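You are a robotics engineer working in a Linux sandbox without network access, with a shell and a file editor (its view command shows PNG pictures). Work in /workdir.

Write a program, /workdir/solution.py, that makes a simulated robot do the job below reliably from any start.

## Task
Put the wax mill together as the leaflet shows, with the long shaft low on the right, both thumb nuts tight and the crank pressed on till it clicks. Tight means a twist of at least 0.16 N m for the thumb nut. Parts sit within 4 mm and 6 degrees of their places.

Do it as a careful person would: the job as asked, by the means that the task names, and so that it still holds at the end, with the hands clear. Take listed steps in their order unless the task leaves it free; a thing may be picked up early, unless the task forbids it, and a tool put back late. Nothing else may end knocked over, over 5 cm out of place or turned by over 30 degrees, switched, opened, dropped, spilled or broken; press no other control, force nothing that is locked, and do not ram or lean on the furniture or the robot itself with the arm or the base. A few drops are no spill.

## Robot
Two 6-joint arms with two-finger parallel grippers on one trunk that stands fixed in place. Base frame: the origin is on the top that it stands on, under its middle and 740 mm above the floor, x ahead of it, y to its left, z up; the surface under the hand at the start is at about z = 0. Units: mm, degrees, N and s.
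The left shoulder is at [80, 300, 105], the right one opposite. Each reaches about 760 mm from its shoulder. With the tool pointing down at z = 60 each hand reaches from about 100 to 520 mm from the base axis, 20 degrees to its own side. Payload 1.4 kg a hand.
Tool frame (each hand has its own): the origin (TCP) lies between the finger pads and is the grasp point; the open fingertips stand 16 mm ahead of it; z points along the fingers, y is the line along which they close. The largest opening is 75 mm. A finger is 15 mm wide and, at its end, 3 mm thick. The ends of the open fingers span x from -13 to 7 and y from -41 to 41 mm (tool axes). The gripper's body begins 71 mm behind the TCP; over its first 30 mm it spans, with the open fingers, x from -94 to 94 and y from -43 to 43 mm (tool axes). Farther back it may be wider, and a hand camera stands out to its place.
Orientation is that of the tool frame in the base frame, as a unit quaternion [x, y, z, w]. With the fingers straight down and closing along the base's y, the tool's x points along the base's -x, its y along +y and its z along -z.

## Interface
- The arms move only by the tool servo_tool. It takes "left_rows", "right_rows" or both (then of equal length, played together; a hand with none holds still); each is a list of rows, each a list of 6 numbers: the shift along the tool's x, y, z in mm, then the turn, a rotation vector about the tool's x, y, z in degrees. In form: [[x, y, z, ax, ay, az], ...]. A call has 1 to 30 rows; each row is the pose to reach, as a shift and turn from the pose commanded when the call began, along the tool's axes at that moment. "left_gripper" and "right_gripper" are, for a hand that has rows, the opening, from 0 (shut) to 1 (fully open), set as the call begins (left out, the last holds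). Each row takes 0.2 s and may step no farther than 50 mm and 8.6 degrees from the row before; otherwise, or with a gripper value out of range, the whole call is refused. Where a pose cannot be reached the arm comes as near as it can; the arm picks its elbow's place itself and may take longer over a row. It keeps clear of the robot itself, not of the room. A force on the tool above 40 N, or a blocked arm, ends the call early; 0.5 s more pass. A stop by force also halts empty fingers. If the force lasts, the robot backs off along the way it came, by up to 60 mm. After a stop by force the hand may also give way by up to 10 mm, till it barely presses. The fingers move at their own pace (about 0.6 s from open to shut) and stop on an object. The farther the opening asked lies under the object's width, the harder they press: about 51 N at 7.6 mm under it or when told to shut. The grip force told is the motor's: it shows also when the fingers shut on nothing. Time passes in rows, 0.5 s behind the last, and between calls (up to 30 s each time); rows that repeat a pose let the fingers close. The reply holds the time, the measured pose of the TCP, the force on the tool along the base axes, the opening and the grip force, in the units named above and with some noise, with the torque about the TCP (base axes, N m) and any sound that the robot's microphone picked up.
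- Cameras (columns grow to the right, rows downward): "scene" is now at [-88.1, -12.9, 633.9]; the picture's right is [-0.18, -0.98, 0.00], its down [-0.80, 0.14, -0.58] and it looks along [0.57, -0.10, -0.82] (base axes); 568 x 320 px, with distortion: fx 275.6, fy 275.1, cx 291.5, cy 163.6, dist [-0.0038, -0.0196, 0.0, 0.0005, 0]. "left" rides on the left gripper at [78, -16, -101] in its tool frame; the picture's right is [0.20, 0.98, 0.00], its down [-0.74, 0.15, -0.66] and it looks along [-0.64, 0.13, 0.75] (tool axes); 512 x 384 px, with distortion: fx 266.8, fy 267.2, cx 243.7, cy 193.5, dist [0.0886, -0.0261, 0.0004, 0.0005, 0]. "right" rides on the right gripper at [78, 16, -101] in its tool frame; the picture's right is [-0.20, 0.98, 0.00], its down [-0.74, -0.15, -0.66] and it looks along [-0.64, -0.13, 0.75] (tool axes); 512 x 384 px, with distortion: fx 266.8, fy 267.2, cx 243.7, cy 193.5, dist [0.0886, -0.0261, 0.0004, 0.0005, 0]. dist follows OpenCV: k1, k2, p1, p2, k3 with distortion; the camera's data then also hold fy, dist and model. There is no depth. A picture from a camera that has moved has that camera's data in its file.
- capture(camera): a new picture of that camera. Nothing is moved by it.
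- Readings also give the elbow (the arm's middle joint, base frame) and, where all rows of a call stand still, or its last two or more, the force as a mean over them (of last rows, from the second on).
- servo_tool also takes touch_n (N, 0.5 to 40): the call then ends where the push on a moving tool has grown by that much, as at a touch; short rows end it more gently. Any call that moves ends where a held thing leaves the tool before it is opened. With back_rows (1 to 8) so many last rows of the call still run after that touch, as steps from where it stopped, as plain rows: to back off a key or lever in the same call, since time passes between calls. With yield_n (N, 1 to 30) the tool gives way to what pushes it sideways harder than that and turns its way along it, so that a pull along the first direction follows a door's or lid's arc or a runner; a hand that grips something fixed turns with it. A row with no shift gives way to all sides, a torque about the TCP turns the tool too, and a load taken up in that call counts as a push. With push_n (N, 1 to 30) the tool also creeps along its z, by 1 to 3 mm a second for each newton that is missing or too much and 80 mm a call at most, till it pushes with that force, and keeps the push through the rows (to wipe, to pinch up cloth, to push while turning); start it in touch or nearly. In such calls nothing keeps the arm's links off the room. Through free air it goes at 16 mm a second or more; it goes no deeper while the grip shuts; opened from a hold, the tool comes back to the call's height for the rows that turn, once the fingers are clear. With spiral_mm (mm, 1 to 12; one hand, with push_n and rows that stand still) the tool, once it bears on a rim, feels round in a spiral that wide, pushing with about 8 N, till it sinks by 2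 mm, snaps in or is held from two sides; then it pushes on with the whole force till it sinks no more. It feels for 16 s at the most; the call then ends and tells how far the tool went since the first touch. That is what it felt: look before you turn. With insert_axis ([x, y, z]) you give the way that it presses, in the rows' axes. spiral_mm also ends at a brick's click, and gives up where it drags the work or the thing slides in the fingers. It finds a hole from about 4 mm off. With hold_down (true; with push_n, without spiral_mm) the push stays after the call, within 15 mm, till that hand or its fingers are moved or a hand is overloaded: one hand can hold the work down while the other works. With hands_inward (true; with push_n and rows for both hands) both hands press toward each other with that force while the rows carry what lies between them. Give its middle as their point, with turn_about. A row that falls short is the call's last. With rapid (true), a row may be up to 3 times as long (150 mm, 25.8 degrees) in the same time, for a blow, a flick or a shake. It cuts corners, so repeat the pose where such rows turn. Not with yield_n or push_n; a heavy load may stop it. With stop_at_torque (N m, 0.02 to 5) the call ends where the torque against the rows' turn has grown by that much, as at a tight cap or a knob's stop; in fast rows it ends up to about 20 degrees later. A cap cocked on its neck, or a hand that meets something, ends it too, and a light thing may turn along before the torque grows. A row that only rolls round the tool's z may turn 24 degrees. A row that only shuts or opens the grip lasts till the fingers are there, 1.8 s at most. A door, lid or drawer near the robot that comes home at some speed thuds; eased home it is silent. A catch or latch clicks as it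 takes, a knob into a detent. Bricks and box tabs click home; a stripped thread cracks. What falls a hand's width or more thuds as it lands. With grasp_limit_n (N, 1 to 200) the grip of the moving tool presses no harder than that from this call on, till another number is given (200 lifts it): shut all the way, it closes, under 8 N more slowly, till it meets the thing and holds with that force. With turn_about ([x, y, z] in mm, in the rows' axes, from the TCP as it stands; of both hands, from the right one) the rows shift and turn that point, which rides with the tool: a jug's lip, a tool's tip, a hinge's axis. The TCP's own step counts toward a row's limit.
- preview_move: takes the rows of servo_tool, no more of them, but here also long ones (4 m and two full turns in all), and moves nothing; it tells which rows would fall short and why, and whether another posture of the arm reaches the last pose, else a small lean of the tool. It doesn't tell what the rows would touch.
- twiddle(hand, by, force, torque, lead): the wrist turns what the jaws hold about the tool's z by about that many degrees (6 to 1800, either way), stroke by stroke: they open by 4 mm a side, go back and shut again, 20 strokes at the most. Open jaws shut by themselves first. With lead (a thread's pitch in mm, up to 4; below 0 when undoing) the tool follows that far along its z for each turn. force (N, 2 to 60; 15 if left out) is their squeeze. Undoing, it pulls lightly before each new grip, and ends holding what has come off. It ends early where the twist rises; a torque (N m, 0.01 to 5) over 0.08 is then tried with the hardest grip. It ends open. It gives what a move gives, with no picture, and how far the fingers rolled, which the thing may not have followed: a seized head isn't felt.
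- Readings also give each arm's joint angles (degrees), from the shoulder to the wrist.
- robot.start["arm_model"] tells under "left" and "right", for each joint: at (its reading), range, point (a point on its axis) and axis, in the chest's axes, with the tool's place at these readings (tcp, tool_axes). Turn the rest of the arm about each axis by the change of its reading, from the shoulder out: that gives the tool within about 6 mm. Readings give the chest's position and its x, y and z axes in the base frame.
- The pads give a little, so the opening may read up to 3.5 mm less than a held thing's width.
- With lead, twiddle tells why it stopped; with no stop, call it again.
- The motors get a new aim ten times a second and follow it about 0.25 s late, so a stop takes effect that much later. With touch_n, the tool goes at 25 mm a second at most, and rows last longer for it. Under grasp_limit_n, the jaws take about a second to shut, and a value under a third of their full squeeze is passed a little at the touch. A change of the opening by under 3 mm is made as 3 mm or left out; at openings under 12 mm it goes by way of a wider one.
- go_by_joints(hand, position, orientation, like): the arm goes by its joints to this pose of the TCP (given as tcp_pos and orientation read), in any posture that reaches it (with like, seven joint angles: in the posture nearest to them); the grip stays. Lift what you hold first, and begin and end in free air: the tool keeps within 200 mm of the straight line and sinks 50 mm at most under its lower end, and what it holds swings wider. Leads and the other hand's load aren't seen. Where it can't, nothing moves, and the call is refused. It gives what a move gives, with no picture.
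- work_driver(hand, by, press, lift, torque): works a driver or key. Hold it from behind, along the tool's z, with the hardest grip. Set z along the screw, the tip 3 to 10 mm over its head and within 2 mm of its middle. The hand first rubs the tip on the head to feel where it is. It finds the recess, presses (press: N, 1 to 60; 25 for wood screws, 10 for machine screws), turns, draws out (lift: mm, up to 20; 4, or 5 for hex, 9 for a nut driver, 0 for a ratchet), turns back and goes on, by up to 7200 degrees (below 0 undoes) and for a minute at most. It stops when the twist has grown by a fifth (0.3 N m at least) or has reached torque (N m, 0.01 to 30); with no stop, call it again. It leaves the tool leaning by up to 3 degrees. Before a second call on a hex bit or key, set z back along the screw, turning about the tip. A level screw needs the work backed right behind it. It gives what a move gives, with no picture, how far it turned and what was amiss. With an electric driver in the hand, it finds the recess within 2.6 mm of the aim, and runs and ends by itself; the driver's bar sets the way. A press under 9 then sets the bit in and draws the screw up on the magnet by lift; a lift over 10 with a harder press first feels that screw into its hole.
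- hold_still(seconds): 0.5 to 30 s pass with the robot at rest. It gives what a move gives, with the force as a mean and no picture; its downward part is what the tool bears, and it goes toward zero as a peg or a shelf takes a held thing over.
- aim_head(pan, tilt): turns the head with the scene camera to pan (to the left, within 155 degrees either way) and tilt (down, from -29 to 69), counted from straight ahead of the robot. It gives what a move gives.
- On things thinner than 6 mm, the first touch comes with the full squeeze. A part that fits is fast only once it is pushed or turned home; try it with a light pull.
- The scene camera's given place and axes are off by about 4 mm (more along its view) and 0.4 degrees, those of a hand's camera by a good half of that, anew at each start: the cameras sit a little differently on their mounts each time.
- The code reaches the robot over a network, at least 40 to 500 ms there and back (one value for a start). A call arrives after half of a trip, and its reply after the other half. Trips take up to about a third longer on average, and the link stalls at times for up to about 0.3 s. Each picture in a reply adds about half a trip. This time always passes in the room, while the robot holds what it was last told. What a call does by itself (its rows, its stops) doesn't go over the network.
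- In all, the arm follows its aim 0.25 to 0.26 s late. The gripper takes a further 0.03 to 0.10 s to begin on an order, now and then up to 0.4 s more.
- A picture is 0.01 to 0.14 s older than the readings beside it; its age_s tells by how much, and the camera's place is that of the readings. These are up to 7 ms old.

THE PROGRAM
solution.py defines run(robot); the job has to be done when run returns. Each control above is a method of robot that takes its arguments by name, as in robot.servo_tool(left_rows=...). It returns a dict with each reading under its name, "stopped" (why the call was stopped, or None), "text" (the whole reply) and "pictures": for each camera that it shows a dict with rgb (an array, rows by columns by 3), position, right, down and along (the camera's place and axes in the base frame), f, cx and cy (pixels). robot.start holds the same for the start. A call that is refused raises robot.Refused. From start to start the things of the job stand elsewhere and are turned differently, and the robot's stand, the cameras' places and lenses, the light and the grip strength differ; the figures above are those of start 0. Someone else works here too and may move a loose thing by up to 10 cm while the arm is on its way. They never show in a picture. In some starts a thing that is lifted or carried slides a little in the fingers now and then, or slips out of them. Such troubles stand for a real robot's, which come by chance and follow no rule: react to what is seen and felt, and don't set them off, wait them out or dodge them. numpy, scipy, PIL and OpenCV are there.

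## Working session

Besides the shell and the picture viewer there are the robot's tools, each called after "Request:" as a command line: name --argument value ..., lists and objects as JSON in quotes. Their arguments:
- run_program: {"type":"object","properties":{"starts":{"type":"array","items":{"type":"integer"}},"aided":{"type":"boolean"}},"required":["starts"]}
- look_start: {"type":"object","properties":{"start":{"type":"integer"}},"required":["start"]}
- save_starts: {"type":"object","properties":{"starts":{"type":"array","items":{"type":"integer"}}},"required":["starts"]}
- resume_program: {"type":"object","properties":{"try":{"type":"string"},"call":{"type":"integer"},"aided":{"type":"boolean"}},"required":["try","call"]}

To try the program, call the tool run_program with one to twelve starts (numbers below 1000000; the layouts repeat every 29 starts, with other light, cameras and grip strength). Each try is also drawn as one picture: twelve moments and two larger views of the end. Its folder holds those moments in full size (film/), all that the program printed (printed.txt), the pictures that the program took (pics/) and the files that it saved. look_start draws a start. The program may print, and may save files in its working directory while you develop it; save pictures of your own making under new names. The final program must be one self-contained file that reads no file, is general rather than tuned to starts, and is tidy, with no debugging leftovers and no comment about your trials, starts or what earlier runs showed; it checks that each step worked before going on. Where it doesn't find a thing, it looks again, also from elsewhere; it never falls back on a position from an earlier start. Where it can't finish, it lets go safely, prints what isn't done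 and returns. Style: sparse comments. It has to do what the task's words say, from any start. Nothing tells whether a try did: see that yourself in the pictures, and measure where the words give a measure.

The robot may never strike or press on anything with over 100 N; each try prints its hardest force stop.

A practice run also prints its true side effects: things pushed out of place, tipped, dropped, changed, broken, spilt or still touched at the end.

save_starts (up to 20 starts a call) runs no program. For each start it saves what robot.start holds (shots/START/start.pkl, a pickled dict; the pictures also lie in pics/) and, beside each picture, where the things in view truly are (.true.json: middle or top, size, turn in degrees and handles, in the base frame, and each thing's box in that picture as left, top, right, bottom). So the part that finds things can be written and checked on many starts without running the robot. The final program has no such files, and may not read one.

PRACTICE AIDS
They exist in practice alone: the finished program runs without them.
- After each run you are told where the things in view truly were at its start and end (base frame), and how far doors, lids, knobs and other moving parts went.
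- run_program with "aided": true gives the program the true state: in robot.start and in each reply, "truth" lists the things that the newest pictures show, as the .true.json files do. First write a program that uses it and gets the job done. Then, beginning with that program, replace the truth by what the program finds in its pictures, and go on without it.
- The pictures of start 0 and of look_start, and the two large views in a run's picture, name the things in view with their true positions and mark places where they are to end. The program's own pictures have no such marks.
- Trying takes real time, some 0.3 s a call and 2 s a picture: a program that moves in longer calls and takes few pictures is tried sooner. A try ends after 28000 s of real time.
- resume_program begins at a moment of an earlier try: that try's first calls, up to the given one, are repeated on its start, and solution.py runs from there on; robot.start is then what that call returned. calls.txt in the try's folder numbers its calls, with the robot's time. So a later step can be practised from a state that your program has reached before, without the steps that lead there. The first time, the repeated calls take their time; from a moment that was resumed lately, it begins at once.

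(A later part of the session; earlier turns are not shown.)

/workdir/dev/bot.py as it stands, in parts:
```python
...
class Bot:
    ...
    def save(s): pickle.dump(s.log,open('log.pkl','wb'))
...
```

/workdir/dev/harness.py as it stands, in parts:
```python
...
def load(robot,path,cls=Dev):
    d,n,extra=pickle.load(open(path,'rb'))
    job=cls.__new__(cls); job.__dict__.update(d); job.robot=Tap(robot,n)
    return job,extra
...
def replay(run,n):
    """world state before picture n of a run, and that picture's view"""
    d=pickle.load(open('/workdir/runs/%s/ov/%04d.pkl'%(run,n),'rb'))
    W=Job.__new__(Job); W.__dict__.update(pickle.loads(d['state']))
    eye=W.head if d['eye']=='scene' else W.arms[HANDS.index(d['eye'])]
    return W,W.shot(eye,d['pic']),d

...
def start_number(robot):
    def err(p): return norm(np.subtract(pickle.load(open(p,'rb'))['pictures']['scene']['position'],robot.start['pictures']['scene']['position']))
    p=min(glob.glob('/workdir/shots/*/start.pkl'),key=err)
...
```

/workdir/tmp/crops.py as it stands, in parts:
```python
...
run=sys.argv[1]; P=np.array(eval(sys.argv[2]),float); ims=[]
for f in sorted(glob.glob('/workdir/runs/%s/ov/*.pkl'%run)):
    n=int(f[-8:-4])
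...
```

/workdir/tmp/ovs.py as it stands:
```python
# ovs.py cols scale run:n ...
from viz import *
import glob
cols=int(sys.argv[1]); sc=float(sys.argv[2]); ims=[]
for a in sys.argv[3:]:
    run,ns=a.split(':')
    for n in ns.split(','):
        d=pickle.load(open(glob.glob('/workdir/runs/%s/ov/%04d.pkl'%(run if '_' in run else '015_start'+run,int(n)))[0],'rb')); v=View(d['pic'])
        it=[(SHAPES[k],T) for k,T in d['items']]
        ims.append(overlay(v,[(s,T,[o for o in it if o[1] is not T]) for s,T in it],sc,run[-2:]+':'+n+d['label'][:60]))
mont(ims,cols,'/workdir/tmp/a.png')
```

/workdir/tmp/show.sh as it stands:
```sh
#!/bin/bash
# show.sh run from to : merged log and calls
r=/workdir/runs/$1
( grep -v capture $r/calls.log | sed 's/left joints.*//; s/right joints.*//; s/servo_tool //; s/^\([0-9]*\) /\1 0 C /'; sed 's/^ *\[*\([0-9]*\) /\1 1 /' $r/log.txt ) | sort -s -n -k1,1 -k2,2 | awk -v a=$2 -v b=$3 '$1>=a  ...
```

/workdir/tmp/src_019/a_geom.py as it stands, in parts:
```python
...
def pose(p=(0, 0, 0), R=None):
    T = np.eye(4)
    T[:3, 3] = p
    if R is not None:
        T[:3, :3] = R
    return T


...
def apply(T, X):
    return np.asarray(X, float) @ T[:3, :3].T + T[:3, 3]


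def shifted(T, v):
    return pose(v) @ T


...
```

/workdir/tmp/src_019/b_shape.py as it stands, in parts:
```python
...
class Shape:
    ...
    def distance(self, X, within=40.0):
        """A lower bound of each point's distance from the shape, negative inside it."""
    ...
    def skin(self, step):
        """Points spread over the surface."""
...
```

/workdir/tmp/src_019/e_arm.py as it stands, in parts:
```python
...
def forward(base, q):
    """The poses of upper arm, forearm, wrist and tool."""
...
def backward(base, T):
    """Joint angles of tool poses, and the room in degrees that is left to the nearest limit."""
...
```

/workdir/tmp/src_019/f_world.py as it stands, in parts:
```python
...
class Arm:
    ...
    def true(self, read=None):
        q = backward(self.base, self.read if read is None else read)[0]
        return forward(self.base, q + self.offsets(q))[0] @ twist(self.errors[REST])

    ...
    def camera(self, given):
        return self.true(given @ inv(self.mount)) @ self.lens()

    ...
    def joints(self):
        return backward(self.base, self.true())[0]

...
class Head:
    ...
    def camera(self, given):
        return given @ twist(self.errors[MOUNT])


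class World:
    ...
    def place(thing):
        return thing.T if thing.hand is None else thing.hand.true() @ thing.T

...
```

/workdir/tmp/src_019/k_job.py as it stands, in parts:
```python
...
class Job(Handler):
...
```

```bash
cd /workdir && bash tmp/show.sh 019_start7 560 600 "frame sh\|bridge sh" | cut -c1-170; echo; bash tmp/show.sh 019_start8 190 225 "frame sh" | cut -c1-170
```

```text
561  track board True l:37/37/38 r:11/11/11 moved [-0. -0.1 0.1 -0.2 -0.1 -0.1]
561  1277s] held board at [-67.3 -0.9 120.6] miss [ 0.1 -18.8 0.2] TRUE [-69. -57. 126.] yaw -90.0 tilt 19 err [ 0.4 57.6 0.5]
562  C 1280.0 left_rows=1 | [279.5, 64.1, 132.5] F[1.7, -4.5, 0.7] M[0.05, -0.01, -0.02] o47.4 g55
564  track board True l:36/38/37 r:14/14/13 moved [ 0. -0.1 -0. -0.1 -0.1 0. ]
564  1280s] held board at [-66.5 0.1 119.9] miss [ 0.1 -18.9 -0.2] TRUE [-69. -56. 126.] yaw -90.0 tilt 20 err [ 1.2 57.5 -0.3]
565  C 1283.5 left_rows=1 | [278.8, 63.4, 133.6] F[0.4, -0.3, 0.0] M[0.0, 0.04, -0.05] o47.4 g55
567  track board True l:38/39/39 r:13/13/12 moved [ 0. -0.1 0.1 -0.2 -0.1 0. ]
567  1284s] held board at [-66.3 0.4 120.9] miss [ 0.2 -19. -0.2] TRUE [-68. -55. 127.] yaw -90.0 tilt 20 err [ 0.4 56.8 -0.2]
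567  1284s] CHECKPOINT at_board1
568  C 1288.0 left_rows=4 | [279.3, 63.3, 129.1] F[-0.3, 0.1, 3.6] M[-0.12, 0.02, -0.06] o47.4 g54
570  track board True l:37/38/39 r:10/10/9 moved [ 0. -0.1 0.1 0.2 -0.1 0. ]
570  1288s] held board at [-65.9 0.2 117. ] miss [ -0.4 -19.1 0.2] TRUE [-68. -56. 123.] yaw -90.0 tilt 20 err [ 0.8 57.6 -0.1]
571  C 1292.4 left_rows=3 | [279.6, 61.9, 126.4] F[-1.2, 0.3, 4.3] M[-0.2, 0.04, -0.08] o47.4 g55
573  track board True l:34/37/36 r:7/7/8 moved [ 0. -0.1 -0. 0.7 0. 0.2]
573  1292s] held board at [-65.5 -1.1 114.7] miss [ -1.5 -19.2 0.4] TRUE [-68. -58. 123.] yaw -90.0 tilt 21 err [ 1.2 58.5 -2.5]
574  C 1296.9 left_rows=2 | [280.6, 61.8, 123.9] F[-1.5, 3.0, 2.5] M[-0.25, -0.01, -0.05] o47.2 g55
576  track board True l:30/42/44 r:7/9/10 moved [ 0. -2. -0.8 4.7 0. 0.2]
576  1297s] held board at [-64. 1.1 111.1] miss [ -5.2 -19.3 -0.2] TRUE [-68. -58. 122.] yaw -91.0 tilt 21 err [ 2.7 61. -5.1]
577  C 1301.3 left_rows=1 | [280.5, 61.1, 124.5] F[1.1, -2.1, 2.0] M[-0.09, 0.02, -0.08] o47.2 g54
578  C 1302.9 left_rows=1 left_gripper=0.75 | [280.3, 61.1, 123.7] F[1.3, -2.0, 1.4] M[-0.02, 0.05, -0.03] o56.2 g0
579  C 1305.0 left_rows=6 | [223.0, 59.9, 160.4] F[0.8, -0.1, -2.0] M[-0.09, 0.01, -0.09] o56.2 g0
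581  track board False l:3/7/7 r:6/12/13 moved [-0. -0. 0. 0. 0. 0.]
581  1305s] check board False [-0. 1.1 0. 0. 0. 0. ] TRUE [-179. -87. 6.] yaw -109.0 tilt 180 err [112.6 89.5 102.2]
582  C 1312.6 right_rows=16 | [279.6, -346.3, 324.4] F[0.7, -1.5, 2.3] M[0.01, 0.05, 0.08] o75.0 g0
583  C 1315.3 left_rows=9 left_gripper=1.0 | [201.9, 110.5, 117.7] F[-0.6, -1.3, 0.3] M[0.0, 0.04, -0.05] o75.0 g0
584  track board False l:3/5/8 moved [0. 0. 0. 0. 0. 0.]
584  1315s] check board False [-0. 1.1 0. 0. 0. 0. ] TRUE [-179. -87. 6.] yaw -109.0 tilt 180 err [112.6 89.5 102.2]
584  1315s] TROUBLE the board does not sit in its place ['check_seat']
585  C 1318.3 left_rows=1 left_gripper=1.0 | [203.5, 108.2, 117.8] F[-1.0, 1.6, -1.0] M[0.04, 0.06, -0.01] o75.0 g0
586  track board False l:3/4/7 moved [-0. -0. -0. 0. 0. 0.]
587  C 1323.2 left_rows=11 | [268.4, 361.7, 312.9] F[-0.2, -1.6, -2.6] M[0.02, -0.06, 0.07] o75.0 g0
588  C 1324.5 aim_head pan=-12 tilt=50
589  track board True s:82 moved [-0. -0.2 0. -0. -0. 0.1]
589  1324s] add board [171.3 -39.5] 160 up [0. 0. 1.] True
589  1324s] plan board right w 48 pad [ 0. 0. 11.] z [0.0, 0.34, -0.94] final c6.3
590  C 1330.4 right_rows=14 right_gripper=0.96 | [156.7, -51.8, 69.6] F[-0.7, -3.0, -1.4] M[0.08, 0.04, -0.02] o72.0 g0
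591  r board sh0.66 len537 d[ 0.8 -0. 1.5 0.2 -0.2 -0.2] sd[0.1 0.4 0.4 0.2 0.2 0.1]
592  C 1334.1 right_rows=4 | [161.1, -35.6, 24.1] F[-1.1, -3.8, 1.0] M[-0.06, 0.02, 0.0] o72.0 g0
593  r board sh0.70 len702 d[ 0.5 0.1 0.4 0. -0.1 -0.1] sd[0.1 0.2 0.2 0.1 0.2 0.1]
594  C 1337.9 right_rows=1 | [160.7, -34.6, 22.8] F[-0.7, -3.5, -1.1] M[0.02, 0.0, 0.05] o72.0 g0
595  C 1339.7 right_rows=1 grasp_limit_n=200 right_gripper=0.0 | [160.9, -34.2, 22.6] F[-0.2, 0.3, 0.4] M[0.0, -0.03, 0.0] o47.2 g55
596  C 1341.0 right_rows=2 | [160.5, -34.7, 51.7] F[-1.3, -2.3, -2.0] M[0.0, -0.03, 0.03] o47.2 g54
597  track board True r:74/74/74 moved [ 0. 0.5 -0.2 -0. 0.1 -0.2]
597  1341s] held board at [-179.4 -87.2 28.3] miss [ -0.4 -0.1 -18.8] TRUE [-180. -87. 35.] yaw -109.0 tilt 180 err [-1.3 4.2 -0.1]
597  1341s] plan board right w 48 pad [-0. -0.5 10.5] z [0.0, 0.34, -0.94] final c6.3
597  1341s] route board low len 269 high 105 max 136 minx 152 t 0.2
598  C 1346.6 right_rows=15 | [239.1, 49.1, 159.5] F[-0.9, -2.2, -2.9] M[0.01, 0.02, -0.04] o46.9 g53
599  C 1352.3 left_rows=19 left_gripper=1.0 | [276.5, 244.1, 144.9] F[1.3, 0.4, 1.2] M[0.01, 0.02, -0.01] o75.0 g0
599  1352s] watch True left [-65.8 306.7 207.5] [0.01, -0.91, -0.42]

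191  track short True l:59/59/59 r:65/66/67 moved [-0. -0.1 0.1 0. -0.1 -0.1]
191  409s] held short at [ -0.6 0.3 176.9] miss [ 0.3 0. -0.1] TRUE [ -1. 1. 176.] yaw 0.0 tilt 90 err [ 1.1 -0.7 0.9]
191  409s] CHECKPOINT at_short1
192  C 413.1 left_rows=4 | [355.3, 63.7, 169.1] F[1.0, -1.8, -4.7] M[0.1, 0.02, 0.03] o43.3 g57
194  track short True l:60/60/60 r:63/63/63 moved [-0. -0. 0.2 0. -0. -0. ]
194  413s] held short at [ 0.3 0. 170.8] miss [ 0.3 0. -0. ] TRUE [ 0. 0. 170.] yaw 0.0 tilt 90 err [ 0.9 -0.1 0.8]
195  C 416.3 left_rows=4 | [355.3, 62.7, 163.9] F[-3.1, 4.4, -7.7] M[-0.02, 0.04, -0.06] o43.3 g57
197  track short True l:59/60/60 r:63/63/63 moved [-0. 0. 0.1 0.1 -0. -0. ]
197  416s] held short at [ 0.2 -0.6 166. ] miss [ 0.1 -0. 0.2] TRUE [ 1. 0. 165.] yaw 0.0 tilt 90 err [-0.2 -0.7 1. ]
198  C 420.2 left_rows=5 | [355.3, 63.4, 134.2] F[3.5, -2.7, -2.9] M[0.05, 0.09, -0.05] o43.3 g56
200  track short True l:48/50/49 r:64/58/57 moved [ 0.1 -0.1 -0.1 -0.1 -0. 0.1]
200  420s] held short at [ 0.4 0.5 135.6] miss [-0.2 0. -0.1] TRUE [ 0. 1. 135.] yaw 0.0 tilt 90 err [ 0.9 -0.6 0.6]
201  C 423.9 left_rows=3 | [355.4, 63.3, 132.2] F[-0.9, -2.1, 1.7] M[-0.06, 0.1, -0.02] o43.3 g57
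203  track short True l:48/49/47 r:53/51/47 moved [-0. 0. -0. 0.1 -0. -0. ]
203  424s] held short at [ 0.5 0.3 134.5] miss [ 0.1 -0. 0.1] TRUE [ 0. 1. 134.] yaw 0.0 tilt 90 err [ 1. -0.7 0.5]
204  C 427.0 left_rows=1 | [355.4, 63.1, 132.5] F[-1.8, 2.5, -4.6] M[-0.03, 0.03, -0.05] o43.3 g57
205  C 428.5 left_rows=1 left_gripper=0.69 | [355.0, 63.0, 133.0] F[-1.3, 1.5, -0.7] M[0.0, -0.03, 0.02] o52.5 g0 left hand out of reach, approached as far as the arm can
206  C 430.1 left_rows=5 | [365.6, 55.8, 208.9] F[0.7, -1.1, 1.3] M[-0.05, 0.06, -0.01] o52.5 g0
208  track short True l:61/61/76 r:53/55/60 moved [ 7.1 -1.6 -15.7 1.8 12. 0.8]
208  430s] check short True [ 7.2 -1.1 -15.7 1.9 -0. 0.6] TRUE [ 0. 0. 134.] yaw 180.0 tilt 90 err [ 7.6 -1.2 -15.7]
209  C 436.2 right_rows=13 | [278.9, -357.7, 317.9] F[0.0, 0.4, -3.6] M[0.0, -0.06, 0.05] o75.1 g0
210  C 439.9 left_rows=15 left_gripper=1.0 | [239.1, 92.5, 187.7] F[1.5, -1.2, 1.1] M[0.02, -0.05, 0.06] o75.1 g0
211  track short True l:41/60/56 moved [-1.3 -5.4 4.9 -8.1 0.2 -3.5]
211  440s] check short True [ 7.1 -6.7 -10.9 -6.7 0. -1.1] TRUE [ 0. 0. 134.] yaw 180.0 tilt 90 err [ 7.5 -6.8 -10.9]
211  440s] TROUBLE the short does not sit in its place ['check_seat']
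211  440s] plan short left w 44 pad [ 0. 0. -4.] z [0.0, 0.34, -0.94] final c0.0
212  C 444.9 left_rows=14 left_gripper=0.91 | [359.6, 78.1, 166.4] F[-0.5, -0.1, 1.1] M[0.02, 0.04, 0.02] o68.1 g0
213  track short True l:39/44 moved [-3. 0.5 0.6 1.1 -2.2 0.2]
214  C 447.3 left_rows=4 | [358.2, 57.9, 126.5] F[-0.7, 0.5, 0.9] M[0.01, 0.04, 0.0] o68.1 g0
215  track short True l:21/39 moved [-0.1 2.3 3.4 8.2 -0. 5.8]
216  C 450.0 left_rows=2 | [356.7, 59.1, 128.4] F[-4.2, 3.7, -2.4] M[-0.03, -0.02, -0.03] o68.1 g0
217  C 451.6 left_rows=1 grasp_limit_n=200 left_gripper=0.0 | [353.4, 59.1, 128.0] F[-3.8, 1.9, 0.2] M[-0.11, -0.03, -0.14] o43.7 g57
218  C 452.6 left_rows=2 | [353.4, 60.1, 154.6] F[-5.5, 3.1, -8.7] M[0.0, -0.01, -0.11] o43.7 g56
219  track short True l:29/34/34 moved [0. 0. 0. 0. 0. 0.]
219  453s] held short at [ -0.4 -3.6 152.1] miss [-3.7 0. -2.4] TRUE [ 0. 1. 160.] yaw 180.0 tilt 90 err [ 0.1 -4.6 -7.9]
219  453s] plan short left w 44 pad [-0. -0.3 -4.8] z [0.0, 0.34, -0.94] final c0.0
220  C 456.2 left_rows=4 | [350.1, 64.9, 202.3] F[2.3, -1.5, -5.1] M[-0.02, 0.01, 0.0] o43.7 g57
221  C 460.2 right_rows=13 right_gripper=1.0 | [161.6, 27.5, 209.1] F[0.7, -0.5, 1.8] M[-0.07, 0.0, 0.02] o75.1 g0
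221  460s] watch True right [-300.7 -52.3 268.3] [0.87, 0.24, -0.42]
223  track short True l:39/51/52 r:49/70/71 moved [-0.5 -4.3 7.5 3.6 0.4 -2. ]
223  460s] held short at [ -5.9 5.8 210.8] miss [ 2. -0. 2.7] TRUE [ -7. 6. 210.] yaw -172.0 tilt 92 err [ 2. -0.1 0.8]
223  460s] TROUBLE the short has slid in the fingers ['bring', 'bring', 'align']
223  460s] plan short left w 44 pad [ 0.4 3.2 -12.5] z [-0.0, 0.28, -0.96] hop [ 235. -140.]
224  C 469.2 right_rows=14 | [281.1, -356.9, 319.0] F[-0.4, -2.2, 1.1] M[0.03, 0.0, 0.03] o75.1 g0
224  469s] route short low len 495 high 246 max 187 minx 200 t 0.2
225  C 475.1 left_rows=25 | [248.6, -125.4, 57.5] F[1.8, -3.1, -5.0] M[0.04, 0.05, -0.03] o43.7 g56
```

```bash
cd /workdir && bash tmp/show.sh 019_start4 274 282 "frame sh\|bridge sh" | cut -c1-230; echo; bash tmp/show.sh 019_start19 140 152 "frame sh" | cut -c1-230; echo;  bash tmp/show.sh 019_start0 604 616 "frame sh" | cut -c1-170
```

```text
274  C 476.6 right_rows=1 | [145.2, -291.3, 21.7] F[-1.1, -0.4, 2.0] M[-0.01, -0.04, 0.02] o40.7 g0
275  C 477.7 right_rows=1 grasp_limit_n=200 right_gripper=0.0 | [145.0, -291.6, 21.3] F[1.1, 1.5, 3.2] M[0.0, 0.04, 0.01] o30.1 g51
276  C 478.7 right_rows=2 | [146.2, -291.1, 50.2] F[0.2, -0.3, -1.0] M[0.03, -0.08, 0.0] o30.1 g51
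277  track nut True r:64/65/65 moved [ 0.5 -0.1 0.5 -0.4 0. 0. ]
277  479s] held nut at [-206.9 -244.8 28.6] miss [ 0. -0.3 0. ] TRUE [-207. -242. 37.] yaw -115.0 tilt 0 err [-4.8 1.6 1.3]
277  479s] plan nut right w 30 pad [ 4.7 -0.1 12.5] z [-0.26, -0.16, -0.95] hop [ 236.5 -244.1]
277  479s] route nut low len 147 high 0 max 48 minx 142 t 0.2
278  C 483.1 right_rows=11 | [231.2, -238.9, 54.0] F[2.3, -0.1, 0.4] M[0.0, 0.02, 0.03] o30.1 g51
279  track nut True r:42/42/43 moved [ 0.1 -0.2 -0.5 -0.4 -0.2 0. ]
279  483s] held nut at [-115.8 -194.5 33.7] miss [ 6.3 -10.4 0. ] TRUE [-117. -194. 42.] yaw -62.0 tilt 12 err [-4.1 1.1 0.7]
280  C 486.1 right_rows=7 touch_n=20 | [247.7, -231.0, 31.0] F[-3.9, -4.2, 3.3] M[0.03, -0.05, 0.0] o30.1 g51 the right forearm leant on something, up to 33 N stopped in row 7 (right hand): 
281  C 487.0 right_rows=1 | [247.7, -231.0, 31.0] F[-5.7, -5.0, 2.8] M[0.02, -0.04, 0.0] o30.1 g51 the right forearm leant on something, up to 12 N
282  C 488.9 right_rows=1 right_gripper=0.51 | [248.9, -230.5, 31.6] F[-1.5, -1.7, 1.3] M[0.05, -0.04, -0.02] o38.1 g0 the right forearm leant on something, up to 12 N

141  track trough True l:76/80/87 r:44/47/42 moved [ 0.2 0.2 0.1 0.2 -0.2 0.1]
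141  267s] held trough at [-1.5 3.4 21.8] miss [-0.6 -4. 0.8] TRUE [-3. 3. 45.] yaw 90.0 tilt 4 err [-0.1 0.6 -0.2]
142  C 270.4 left_rows=3 | [370.5, 17.8, 58.9] F[-19.5, 13.0, 22.7] M[-1.39, -2.24, 1.0] o2.4 g52
144  track trough True l:86/87/91 r:30/30/23 moved [ 0.1 -0.1 0.1 -0.2 -0.2 0. ]
144  270s] held trough at [-4.3 3.8 22. ] miss [-0.2 -2.8 0.7] TRUE [-6. 4. 45.] yaw 90.0 tilt 3 err [ 0.6 -0.1 -0. ]
145  C 273.5 left_rows=3 | [369.6, 17.3, 58.0] F[-13.6, 8.7, 31.3] M[0.01, -1.02, 0.67] o2.4 g52
147  track trough True l:85/87/92 r:31/29/35 moved [ 0.1 0.1 0. -0. -0.2 0. ]
147  274s] held trough at [-4.2 4.2 21.7] miss [-0.3 -3. 0.6] TRUE [-5. 4. 45.] yaw 90.0 tilt 4 err [-0.4 0.3 -0.3]
148  C 277.1 left_rows=3 | [365.5, 17.6, 61.5] F[-3.5, 2.1, 5.7] M[0.27, -0.08, 0.16] o2.4 g52 stopped in row 3 (left hand): the force on the tool passed its limit at 41 N (the readings are 
150  track trough True l:73/69/61 r:16/50/44 moved [ 0.7 1.9 -2.5 1.3 -0.4 -0.8]
150  277s] held trough at [-10.1 1.8 20.3] miss [-1.7 -1.1 0.4] TRUE [-10. 4. 42.] yaw 90.0 tilt 2 err [-0.5 -1.6 1.3]
151  C 281.8 left_rows=6 | [376.1, 14.6, 83.5] F[-1.1, 1.8, -2.7] M[-0.04, 0.0, -0.03] o2.4 g51

604  C 1340.6 right_rows=6 right_gripper=0.59 | [324.8, -132.1, 194.7] F[-1.5, -0.3, 0.5] M[-0.08, 0.03, -0.04] o44.2 g0
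605  C 1342.0 right_rows=1 grasp_limit_n=45 right_gripper=0.0 | [325.6, -131.4, 194.6] F[-1.6, -0.3, 0.2] M[0.16, -0.14, -0.02] o28.9 g44
606  C 1343.5 right_rows=13 stop_at_torque=0.33 | [326.6, -130.5, 193.4] F[-1.9, 0.2, -0.7] M[0.08, -0.08, -0.2] o28.2 g40 stopped in row 3 (right hand): the torque grew 
606  1344s] stroke h180.1 firm 0.33 angle 13 M -0.21 g40 True
607  C 1344.5 right_rows=1 | [326.6, -130.5, 193.3] F[-1.3, 0.0, -0.3] M[0.06, -0.05, -0.16] o28.2 g40
608  C 1345.7 right_rows=1 right_gripper=0.51 | [326.4, -130.5, 193.3] F[-0.1, 0.3, 0.2] M[0.02, -0.04, -0.01] o38.2 g0
609  C 1347.3 right_rows=4 | [313.9, -159.2, 230.9] F[-1.3, -0.1, -1.6] M[0.0, -0.03, 0.01] o38.2 g0
609  1347s] miss nut [ 0.2 -0.3 0.5 -0. -0. 0. ]
609  1347s] CHECKPOINT 8
609  1347s] STEP ('board', 1)
609  1347s] plan board right w 48 pad [ 0. 32. 11.] z [0.0, 0.34, -0.94] final c6.3
610  C 1352.2 left_rows=14 | [274.0, 351.5, 316.8] F[1.5, -1.3, -0.7] M[0.03, 0.01, 0.05] o75.0 g0
610  1352s] TROUBLE no free way for the right arm ['go', 'travel', 'route', 'route']
610  1352s] plan board right w 48 pad [ 0. 32. 11.] z [0.0, 0.34, -0.94] final c6.3
611  C 1362.3 right_rows=18 right_gripper=0.96 | [452.4, -92.3, 65.2] F[-6.0, -2.2, -2.4] M[0.01, -0.07, 0.07] o72.2 g0
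612  r board sh0.72 len619 d[-0.8 -0.1 -0.2 -0. -0. -0.2] sd[0.1 0.7 0.3 0.2 0.2 0.1]
613  C 1365.8 right_rows=4 | [459.3, -76.3, 17.6] F[1.7, 0.3, 2.0] M[-0.01, 0.03, 0.05] o72.2 g0
614  r board sh0.67 len978 d[ 0.3 -0.4 -0.6 -0.1 -0.1 0. ] sd[0.1 0.7 0.2 0.2 0.2 0.1]
615  C 1368.9 right_rows=1 | [458.6, -74.8, 15.4] F[-4.0, -2.1, -1.0] M[0.02, -0.04, 0.02] o72.2 g0
616  C 1370.6 right_rows=1 grasp_limit_n=200 right_gripper=0.0 | [458.0, -73.6, 14.5] F[-2.0, -1.6, -0.4] M[0.0, 0.01, 0.02] o47.4 g51
```

```bash
cd /workdir && bash tmp/show.sh 019_start7 540 559 "frame sh\|bridge sh" | cut -c1-150; grep "^280 " runs/019_start4/calls.log; cat tmp/near.py; ./py tmp/near.py 019_start4:279,283
```

```text
540  C 1239.8 left_rows=2 left_gripper=0.96 | [483.0, 160.2, 64.6] F[6.0, -2.0, 0.0] M[-0.04, -0.01, 0.02] o72.0 g0
541  l board sh0.49 len524 d[ 1.1 0.7 1.4 0.1 -0.1 0.7] sd[0.1 1. 0.5 0.3 0.3 0.2]
542  C 1242.8 left_rows=4 | [494.5, 155.8, 22.1] F[0.5, -0.1, 0.6] M[0.01, 0.02, -0.04] o72.0 g0
543  l board sh0.41 len690 d[-1.4 -0.4 -0.7 0.1 -0. -0.4] sd[0.1 0.7 0.3 0.2 0.3 0.2]
544  C 1245.0 left_rows=1 | [498.2, 153.7, 15.8] F[-4.8, 0.7, -0.7] M[-0.01, 0.01, -0.01] o72.0 g0
545  C 1246.8 left_rows=1 grasp_limit_n=200 left_gripper=0.0 | [498.9, 153.6, 16.0] F[1.5, -1.3, 2.0] M[0.0, 0.03, -0.01] o47.4 g55
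546  C 1248.1 left_rows=2 | [499.0, 154.1, 43.4] F[-0.2, 0.2, -3.0] M[-0.02, 0.0, -0.01] o47.4 g55
547  track board True l:45/45/45 moved [ 0.2 0.5 -1.4 0.1 -0.5 -0.7]
547  1248s] held board at [154.5 99.2 26.2] miss [ 0. 0.4 68.4] TRUE [206. 80. 32.] yaw -21.0 tilt 0 err [-49. 15.5 -0.5]
547  1248s] plan board left w 48 pad [-0.1 0. 10.8] z [-0.01, 0.34, -0.94] final c6.3
547  1248s] route board low len 874 high 322 max 157 minx 256 t 0.6
548  C 1256.7 left_rows=30 | [256.7, 285.2, 173.3] F[-0.6, 0.6, -3.9] M[0.05, -0.02, 0.01] o47.4 g54
549  C 1260.0 left_rows=12 | [246.4, 64.7, 148.1] F[-0.3, 1.6, -3.0] M[0.07, 0.0, -0.01] o47.4 g55
550  C 1264.4 right_rows=16 right_gripper=1.0 | [249.7, -134.5, 150.3] F[1.2, 0.2, 1.7] M[-0.03, 0.0, -0.01] o75.0 g0
550  1264s] watch True right [-128.2 -297.5 206.9] [0.24, 0.87, -0.42]
552  track board True l:46/46/45 r:7/7/7 moved [-0. 0. -0. -0.2 -0.2 0.1]
552  1264s] held board at [-100.1 1. 135.1] miss [ 0.4 -18.6 -0.4] TRUE [-102. -55. 140.] yaw -90.0 tilt 19 err [ 0.7 58.1 1.1]
553  C 1268.1 left_rows=1 | [250.1, 62.1, 150.4] F[0.2, -1.4, 0.3] M[0.08, 0.05, -0.04] o47.4 g55
555  track board True l:46/47/48 r:7/7/7 moved [-0. -0. -0. 0.1 -0.1 -0. ]
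555  1268s] held board at [-96.8 -2. 137.5] miss [ -0. -19.2 -0. ] TRUE [-98. -58. 143.] yaw -90.0 tilt 20 err [-0.1 58.1 0.5]
556  C 1272.6 left_rows=3 | [278.4, 64.2, 135.6] F[-0.3, 0.7, -1.2] M[0.06, 0.03, 0.01] o47.4 g55
558  track board True l:38/40/39 r:13/12/13 moved [ 0. -0. 0.1 0.1 -0. 0.1]
558  1273s] held board at [-67.6 0.2 123. ] miss [ 0.1 -19.1 0.5] TRUE [-69. -56. 129.] yaw -89.0 tilt 20 err [ 0.1 57.6 -0.2]
559  C 1276.6 left_rows=1 | [278.8, 63.2, 133.5] F[-1.0, 1.3, -1.6] M[0.01, -0.01, 0.03] o47.4 g55
280 486.1 servo_tool right_rows=7 touch_n=20 | [247.7, -231.0, 31.0] F[-3.9, -4.2, 3.3] M[0.03, -0.05, 0.0] o30.1 g51 the right forearm leant on something, up to 33 N stopped in row 7 (right hand): the arm was blocked (forearm on something outside); the commanded pose is now the measured one
from harness import *
import sys
def nearest(W,arm,k=3):
    X,room=hand_points(arm,arm.opening); tool=arm.true(); q=arm.joints(); links=forward(arm.base,q)[1]
    P=np.r_[X,apply(inv(tool)@links[1],skin(LINKS[1],20)),apply(inv(tool)@links[2],skin(LINKS[2],15))]; Y=apply(tool,P); out=[]
    for t in W.things:
        if t.hand is arm: continue
        d=t.shape.distance(apply(inv(W.place(t)),Y)); left=np.ones(len(d),bool)
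        for _ in range(k):
            i=np.argmin(np.where(left,d,99))
            if left[i] and d[i]<15: out.append('%s %.1f tool%s mill%s'%(t.kind,d[i],P[i].round(),apply(inv(W.frame.T),Y[i]).round()))
            left&=norm(P-P[i],axis=1)>30
    return out
if __name__=='__main__':
  for a in sys.argv[1:]:
    run,ns=a.split(':')
    for n in ns.split(','):
        W,v,d=replay(run,int(n))
        arm=([a for a in W.arms if a.load] or [v.eye])[0]
        print(n,arm.hand,arm.force,arm.torque,*nearest(W,arm),sep='\n     ')
279
     right
     [ 2.3 -0.1  0.4]
     [0. 0. 0.]Traceback (most recent call last):
  File "/workdir/tmp/near.py", line 18, in <module>
    W,v,d=replay(run,int(n))
          ~~~~~~^^^^^^^^^^^^
  File "/workdir/dev/harness.py", line 133, in replay
    d=pickle.load(open('/workdir/runs/%s/ov/%04d.pkl'%(run,n),'rb'))
                  ~~~~^^^^^^^^^^^^^^^^^^^^^^^^^^^^^^^^^^^^^^^^^^^^^
FileNotFoundError: [Errno 2] No such file or directory: '/workdir/runs/019_start4/ov/0283.pkl'
```

```bash
cd /workdir && bash tmp/show.sh 019_start7 530 541 "frame sh\|bridge sh" | cut -c1-150; grep "add board" runs/019_start7/log.txt; cat > tmp/t.py <<'E'
from harness import *
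W,v,d=replay('019_start4',279)
arm=W.arms[1]
T=shifted(arm.true(),-EZ*23); q,room=backward(arm.base,T); print(q,room)
tool,links=forward(arm.base,q)
for k in range(3):
    X=apply(links[k],skin(LINKS[k],15))
    print(k,links[k][:3,3],'zmin',X[:,2].min(),[(t.kind,round(t.shape.distance(apply(inv(W.place(t)),X),60).min())) for t in W.things if t.hand is None and t.shape.distance(apply(inv(W.place(t)),X),60).min()<60],[round(s.distance(apply(inv(B),X),60).min()) for s,B in W.fixtures])
print([(t.kind,t.T[:3,3]) for t in W.things])
E
./py tmp/t.py; ./py tmp/ovs.py 3 1 019_start7:541,543 019_start4:279
```

```text
530  C 1218.0 right_rows=13 stop_at_torque=0.33 | [322.3, -23.0, 209.6] F[-0.7, 0.6, -0.8] M[0.13, -0.07, -0.2] o28.2 g40 stopped in row 3 (right hand
530  1218s] stroke h180.0 firm 0.33 angle 3 M -0.20 g40 True
531  C 1219.1 right_rows=1 | [322.3, -23.0, 209.6] F[-0.4, 0.1, -1.4] M[0.06, -0.02, -0.08] o28.2 g40
532  C 1220.3 right_rows=1 right_gripper=0.51 | [322.3, -22.7, 209.9] F[-2.1, -0.7, -1.0] M[0.02, 0.01, -0.06] o38.2 g0
533  C 1222.0 right_rows=4 | [319.2, -58.5, 243.5] F[0.8, 0.9, -1.2] M[-0.01, -0.03, -0.04] o38.2 g0
533  1222s] miss nut [-0. -0.1 0.6 0.3 -0.1 0. ]
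533  1222s] CHECKPOINT 8
533  1222s] STEP ('board', 1)
533  1222s] plan board left w 48 pad [ 0. 0. 11.] z [0.0, 0.42, -0.91] final c6.3
534  C 1227.8 right_rows=16 | [280.1, -350.2, 322.6] F[-1.6, 0.1, -3.9] M[-0.04, -0.08, 0.02] o38.2 g0
535  C 1231.7 left_rows=14 left_gripper=0.96 | [527.6, 144.4, 61.8] F[-6.5, 2.3, -1.6] M[-0.03, -0.07, -0.04] o72.0 g0
536  l board sh0.78 len516 d[-1. 2.5 0.2 0.4 0. 0.2] sd[0.1 0.4 0.3 0.2 0.3 0.1]
537  C 1234.9 left_rows=4 | [544.9, 136.7, 20.7] F[-0.1, -0.1, 0.2] M[-0.01, 0.03, -0.01] o72.0 g0
538  l board sh0.71 len894 d[ 1.2 -2.7 -2.1 -0.1 0.1 -0. ] sd[0.1 1. 0.2 0.2 0.3 0.1]
539  C 1238.3 left_rows=3 | [530.3, 142.7, 58.1] F[-1.7, 0.7, -2.2] M[-0.03, -0.04, -0.05] o72.0 g0
539  1238s] plan board left w 48 pad [ 0. 0. 11.] z [0.0, 0.34, -0.94] final c6.3
540  C 1239.8 left_rows=2 left_gripper=0.96 | [483.0, 160.2, 64.6] F[6.0, -2.0, 0.0] M[-0.04, -0.01, 0.02] o72.0 g0
541  l board sh0.49 len524 d[ 1.1 0.7 1.4 0.1 -0.1 0.7] sd[0.1 1. 0.5 0.3 0.3 0.2]
[4 7s] add board [554.3 132.5] 68 up [ 0. -0.  1.] True
[589 1324s] add board [171.3 -39.5] 160 up [0. 0. 1.] True
[ 27.1  -2.7 130.3  55.4   9.7  -2.4] 32.62577890362902
0 [  77.9 -291.1  105. ] zmin 73.31506814828145 [] [60, -40, 60]
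1 [  66.7 -296.8  368.7] zmin 225.30932697502044 [('bridge', 46), ('block', 59)] [60, 60, 60]
2 [ 272.1 -191.7  266.7] zmin 159.3362458570241 [('frame', 19), ('bridge', 16), ('short', 42), ('block', 32)] [60, 60, 60]
[('leaflet', array([ 602., -380.,    0.])), ('frame', array([353.7, -54.2,  -0.1])), ('trough', array([353.2, -55.5,  11.4])), ('bridge', array([354.9, -53.8, 171.6])), ('board', array([530.9, -45.2,  -0. ])), ('cradle', array([323.4, 236.4,   0. ])), ('long', array([353.6, -53.7,  90.3])), ('short', array([353.9, -54.3, 133.8])), ('crank', array([ 278.4, -320. ,   13. ])), ('block', array([ 352.7, -124.9,  141.5])), ('block', array([356.1,  17.3, 141.2])), ('nut', array([ 1.3,  2.2, 21.1])), ('nut', array([ 171.5, -426. ,   -0. ]))]
```

View /workdir/tmp/a.png

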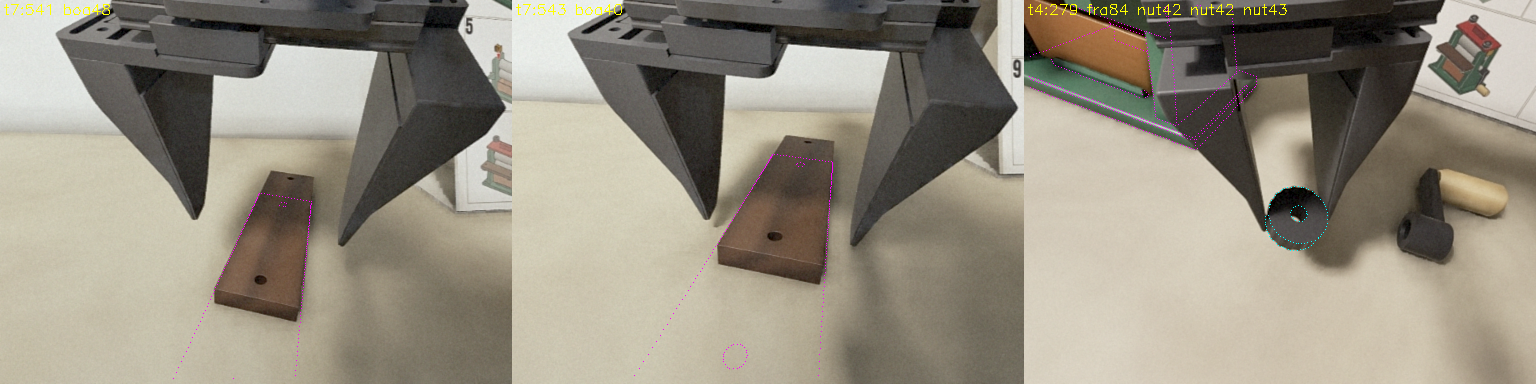

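```bash
cd /workdir && cat tmp/hv.py; cat > tmp/t.py <<'E'
from harness import *
import glob
# pictures in which the other arm's wrist link is well in view
out=[]
for run in ('019_start4','019_start2'):
  for f in sorted(glob.glob('runs/%s/ov/*.pkl'%run))[::2]:
    d=pickle.load(open(f,'rb'))
    W=Job.__new__(Job); W.__dict__.update(pickle.loads(d['state']))
    eye=W.head if d['eye']=='scene' else W.arms[HANDS.index(d['eye'])]
    p=d['pic']; C=inv(eye.camera(pose(p['position'],np.c_[p['right'],p['down'],p['along']])))
    for a in W.arms:
        if a is eye: continue
        L=forward(a.base,a.joints())[1][2]; X=apply(C@L,(0,0,50))
        if X[2]>50 and abs(X[0]/X[2])<.7 and abs(X[1]/X[2])<.52: out.append((round(X[2]),run,int(f[-8:-4]),d['eye'],(inv(C@L)[:3,3]/norm(inv(C@L)[:3,3])).round(1).tolist()))
for o in sorted(out)[:30]: print(o)
E
./py tmp/t.py
```

```text
from harness import *
from viz import *
import sys
ims=[]
for a in sys.argv[3:]:
    run,ns=a.split(':')
    for n in ns.split(','):
        W,v,d=replay(run,int(n)); C=inv(v.eye.camera(v.pose)); sc=float(sys.argv[2])
        im=cv2.resize(np.uint8(255*(v.rgb[:,:,::-1]/255)**0.6),None,fx=sc,fy=sc,interpolation=cv2.INTER_CUBIC)
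        bodies=[(s,C@T,(255,255,0)) for a in W.arms if a is not v.eye for s,T in a.bodies()[:3]]+[(t.shape,W.seen_from(v,t),(255,0,255)) for t in W.things if t.kind!='leaflet']
        for s,T,c in bodies:
            e=v.outline(s,T,[],3)
            if e:
                for p in e['uv']: cv2.circle(im,tuple(int(x) for x in (p+.5)*sc-.5),1,c,-1)
        im=im[::-1,::-1].copy() if v.size[0]==512 else im
        cv2.putText(im,run[-2:]+':'+n,(5,15),0,.5,(255,255,0)); ims.append(im)
mont(ims,int(sys.argv[1]),'/workdir/tmp/a.png')
(223, '019_start2', 91, 'right', [0.8, -0.6, 0.2])
(227, '019_start2', 94, 'right', [0.7, -0.6, 0.2])
(281, '019_start4', 635, 'left', [0.8, 0.5, 0.4])
(281, '019_start4', 644, 'left', [0.8, 0.5, 0.4])
(281, '019_start4', 647, 'left', [0.8, 0.5, 0.4])
(281, '019_start4', 653, 'left', [0.8, 0.5, 0.4])
(281, '019_start4', 725, 'left', [0.8, 0.5, 0.3])
(281, '019_start4', 728, 'left', [0.8, 0.5, 0.4])
(282, '019_start4', 638, 'left', [0.8, 0.5, 0.4])
(282, '019_start4', 641, 'left', [0.8, 0.5, 0.4])
(282, '019_start4', 650, 'left', [0.8, 0.5, 0.4])
(282, '019_start4', 719, 'left', [0.8, 0.5, 0.3])
(282, '019_start4', 722, 'left', [0.8, 0.5, 0.3])
(283, '019_start4', 629, 'left', [0.8, 0.5, 0.4])
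(283, '019_start4', 632, 'left', [0.8, 0.5, 0.4])
(283, '019_start4', 716, 'left', [0.8, 0.5, 0.3])
(284, '019_start4', 623, 'left', [0.8, 0.5, 0.4])
(284, '019_start4', 626, 'left', [0.8, 0.4, 0.4])
(284, '019_start4', 713, 'left', [0.8, 0.5, 0.3])
(285, '019_start4', 620, 'left', [0.8, 0.5, 0.4])
(286, '019_start4', 425, 'left', [0.2, 0.9, 0.3])
(286, '019_start4', 447, 'left', [0.2, 0.9, 0.3])
(286, '019_start4', 707, 'left', [0.8, 0.5, 0.3])
(286, '019_start4', 710, 'left', [0.8, 0.5, 0.4])
(287, '019_start4', 407, 'left', [0.2, 0.9, 0.3])
(287, '019_start4', 436, 'left', [0.2, 0.9, 0.3])
(287, '019_start4', 458, 'left', [0.2, 0.9, 0.3])
(287, '019_start4', 469, 'left', [0.2, 0.9, 0.3])
(288, '019_start4', 480, 'left', [0.2, 0.9, 0.3])
(288, '019_start4', 617, 'left', [0.8, 0.4, 0.4])
```

```bash
cd /workdir && sed -i 's/a.bodies()\[:3\]\]/a.bodies()[:1]+a.bodies()[3:]]/' tmp/hv.py && ./py tmp/hv.py 2 1.5 019_start2:91 019_start4:635,425,1
```

```text
Traceback (most recent call last):
  File "/workdir/tmp/hv.py", line 8, in <module>
    W,v,d=replay(run,int(n)); C=inv(v.eye.camera(v.pose)); sc=float(sys.argv[2])
          ~~~~~~^^^^^^^^^^^^
  File "/workdir/dev/harness.py", line 133, in replay
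    d=pickle.load(open('/workdir/runs/%s/ov/%04d.pkl'%(run,n),'rb'))
                  ~~~~^^^^^^^^^^^^^^^^^^^^^^^^^^^^^^^^^^^^^^^^^^^^^
FileNotFoundError: [Errno 2] No such file or directory: '/workdir/runs/019_start4/ov/0001.pkl'
```

View /workdir/tmp/a.png

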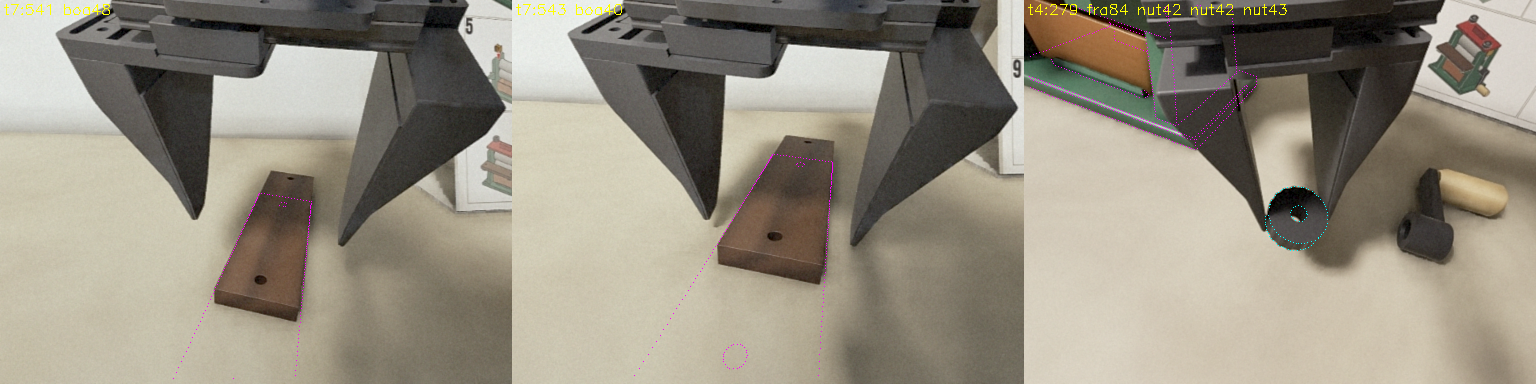

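```bash
cd /workdir && ./py tmp/hv.py 2 1.5 019_start2:91 019_start4:635,425,4
```

```text
(no output)
```

View /workdir/tmp/a.png

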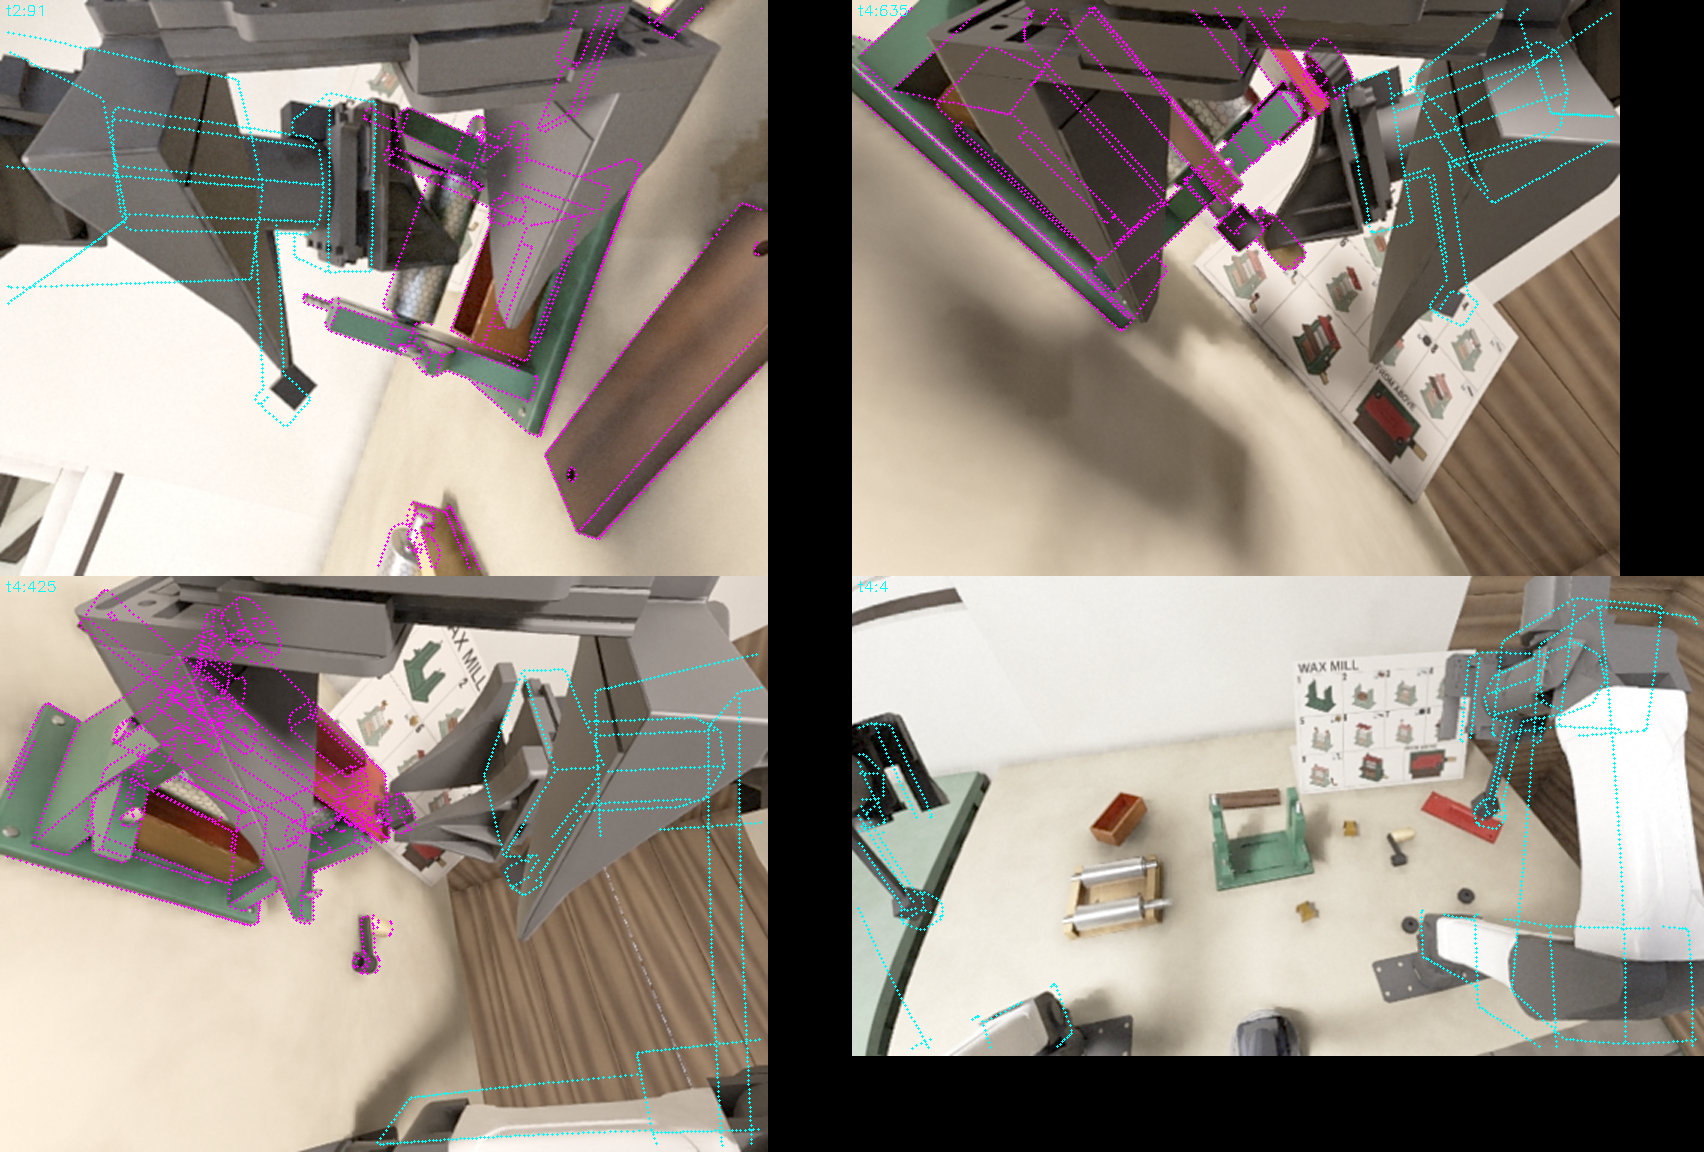

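```bash
cd /workdir && ls runs/019_start4/ runs/019_start4/film; python3 -c "
from PIL import Image
import glob
f=sorted(glob.glob('runs/019_start4/film/*.*g'))
print(Image.open(f[0]).size)
ims=[Image.open(f[i]) for i in (0,3,5,7)]
w,h=ims[0].size
M=Image.new('RGB',(2*w,2*h))
for k,i in enumerate(ims): M.paste(i,(k%2*w,k//2*h))
M.save('tmp/a.png')"
```

```text
runs/019_start4/:
calls.log
calls.txt
ck_0.pkl
ck_1.pkl
ck_2.pkl
ck_3.pkl
ck_4.pkl
ck_5.pkl
ck_6.pkl
ck_7.pkl
ck_8.pkl
ck_9.pkl
ck_at_block-1.pkl
ck_at_block1.pkl
ck_at_board1.pkl
ck_at_bridge1.pkl
ck_at_crank1.pkl
ck_at_long1.pkl
ck_at_nut-1.pkl
ck_at_nut1.pkl
ck_at_short1.pkl
ck_at_trough1.pkl
ck_end.pkl
film
film.png
log.txt
ov
pics
printed.txt
solution.py

runs/019_start4/film:
00_0s.png
01_51s.png
02_99s.png
03_171s.png
04_286s.png
05_453s.png
06_625s.png
07_861s.png
08_1071s.png
09_1324s.png
10_1395s.png
11_1667s.png
(640, 400)
```

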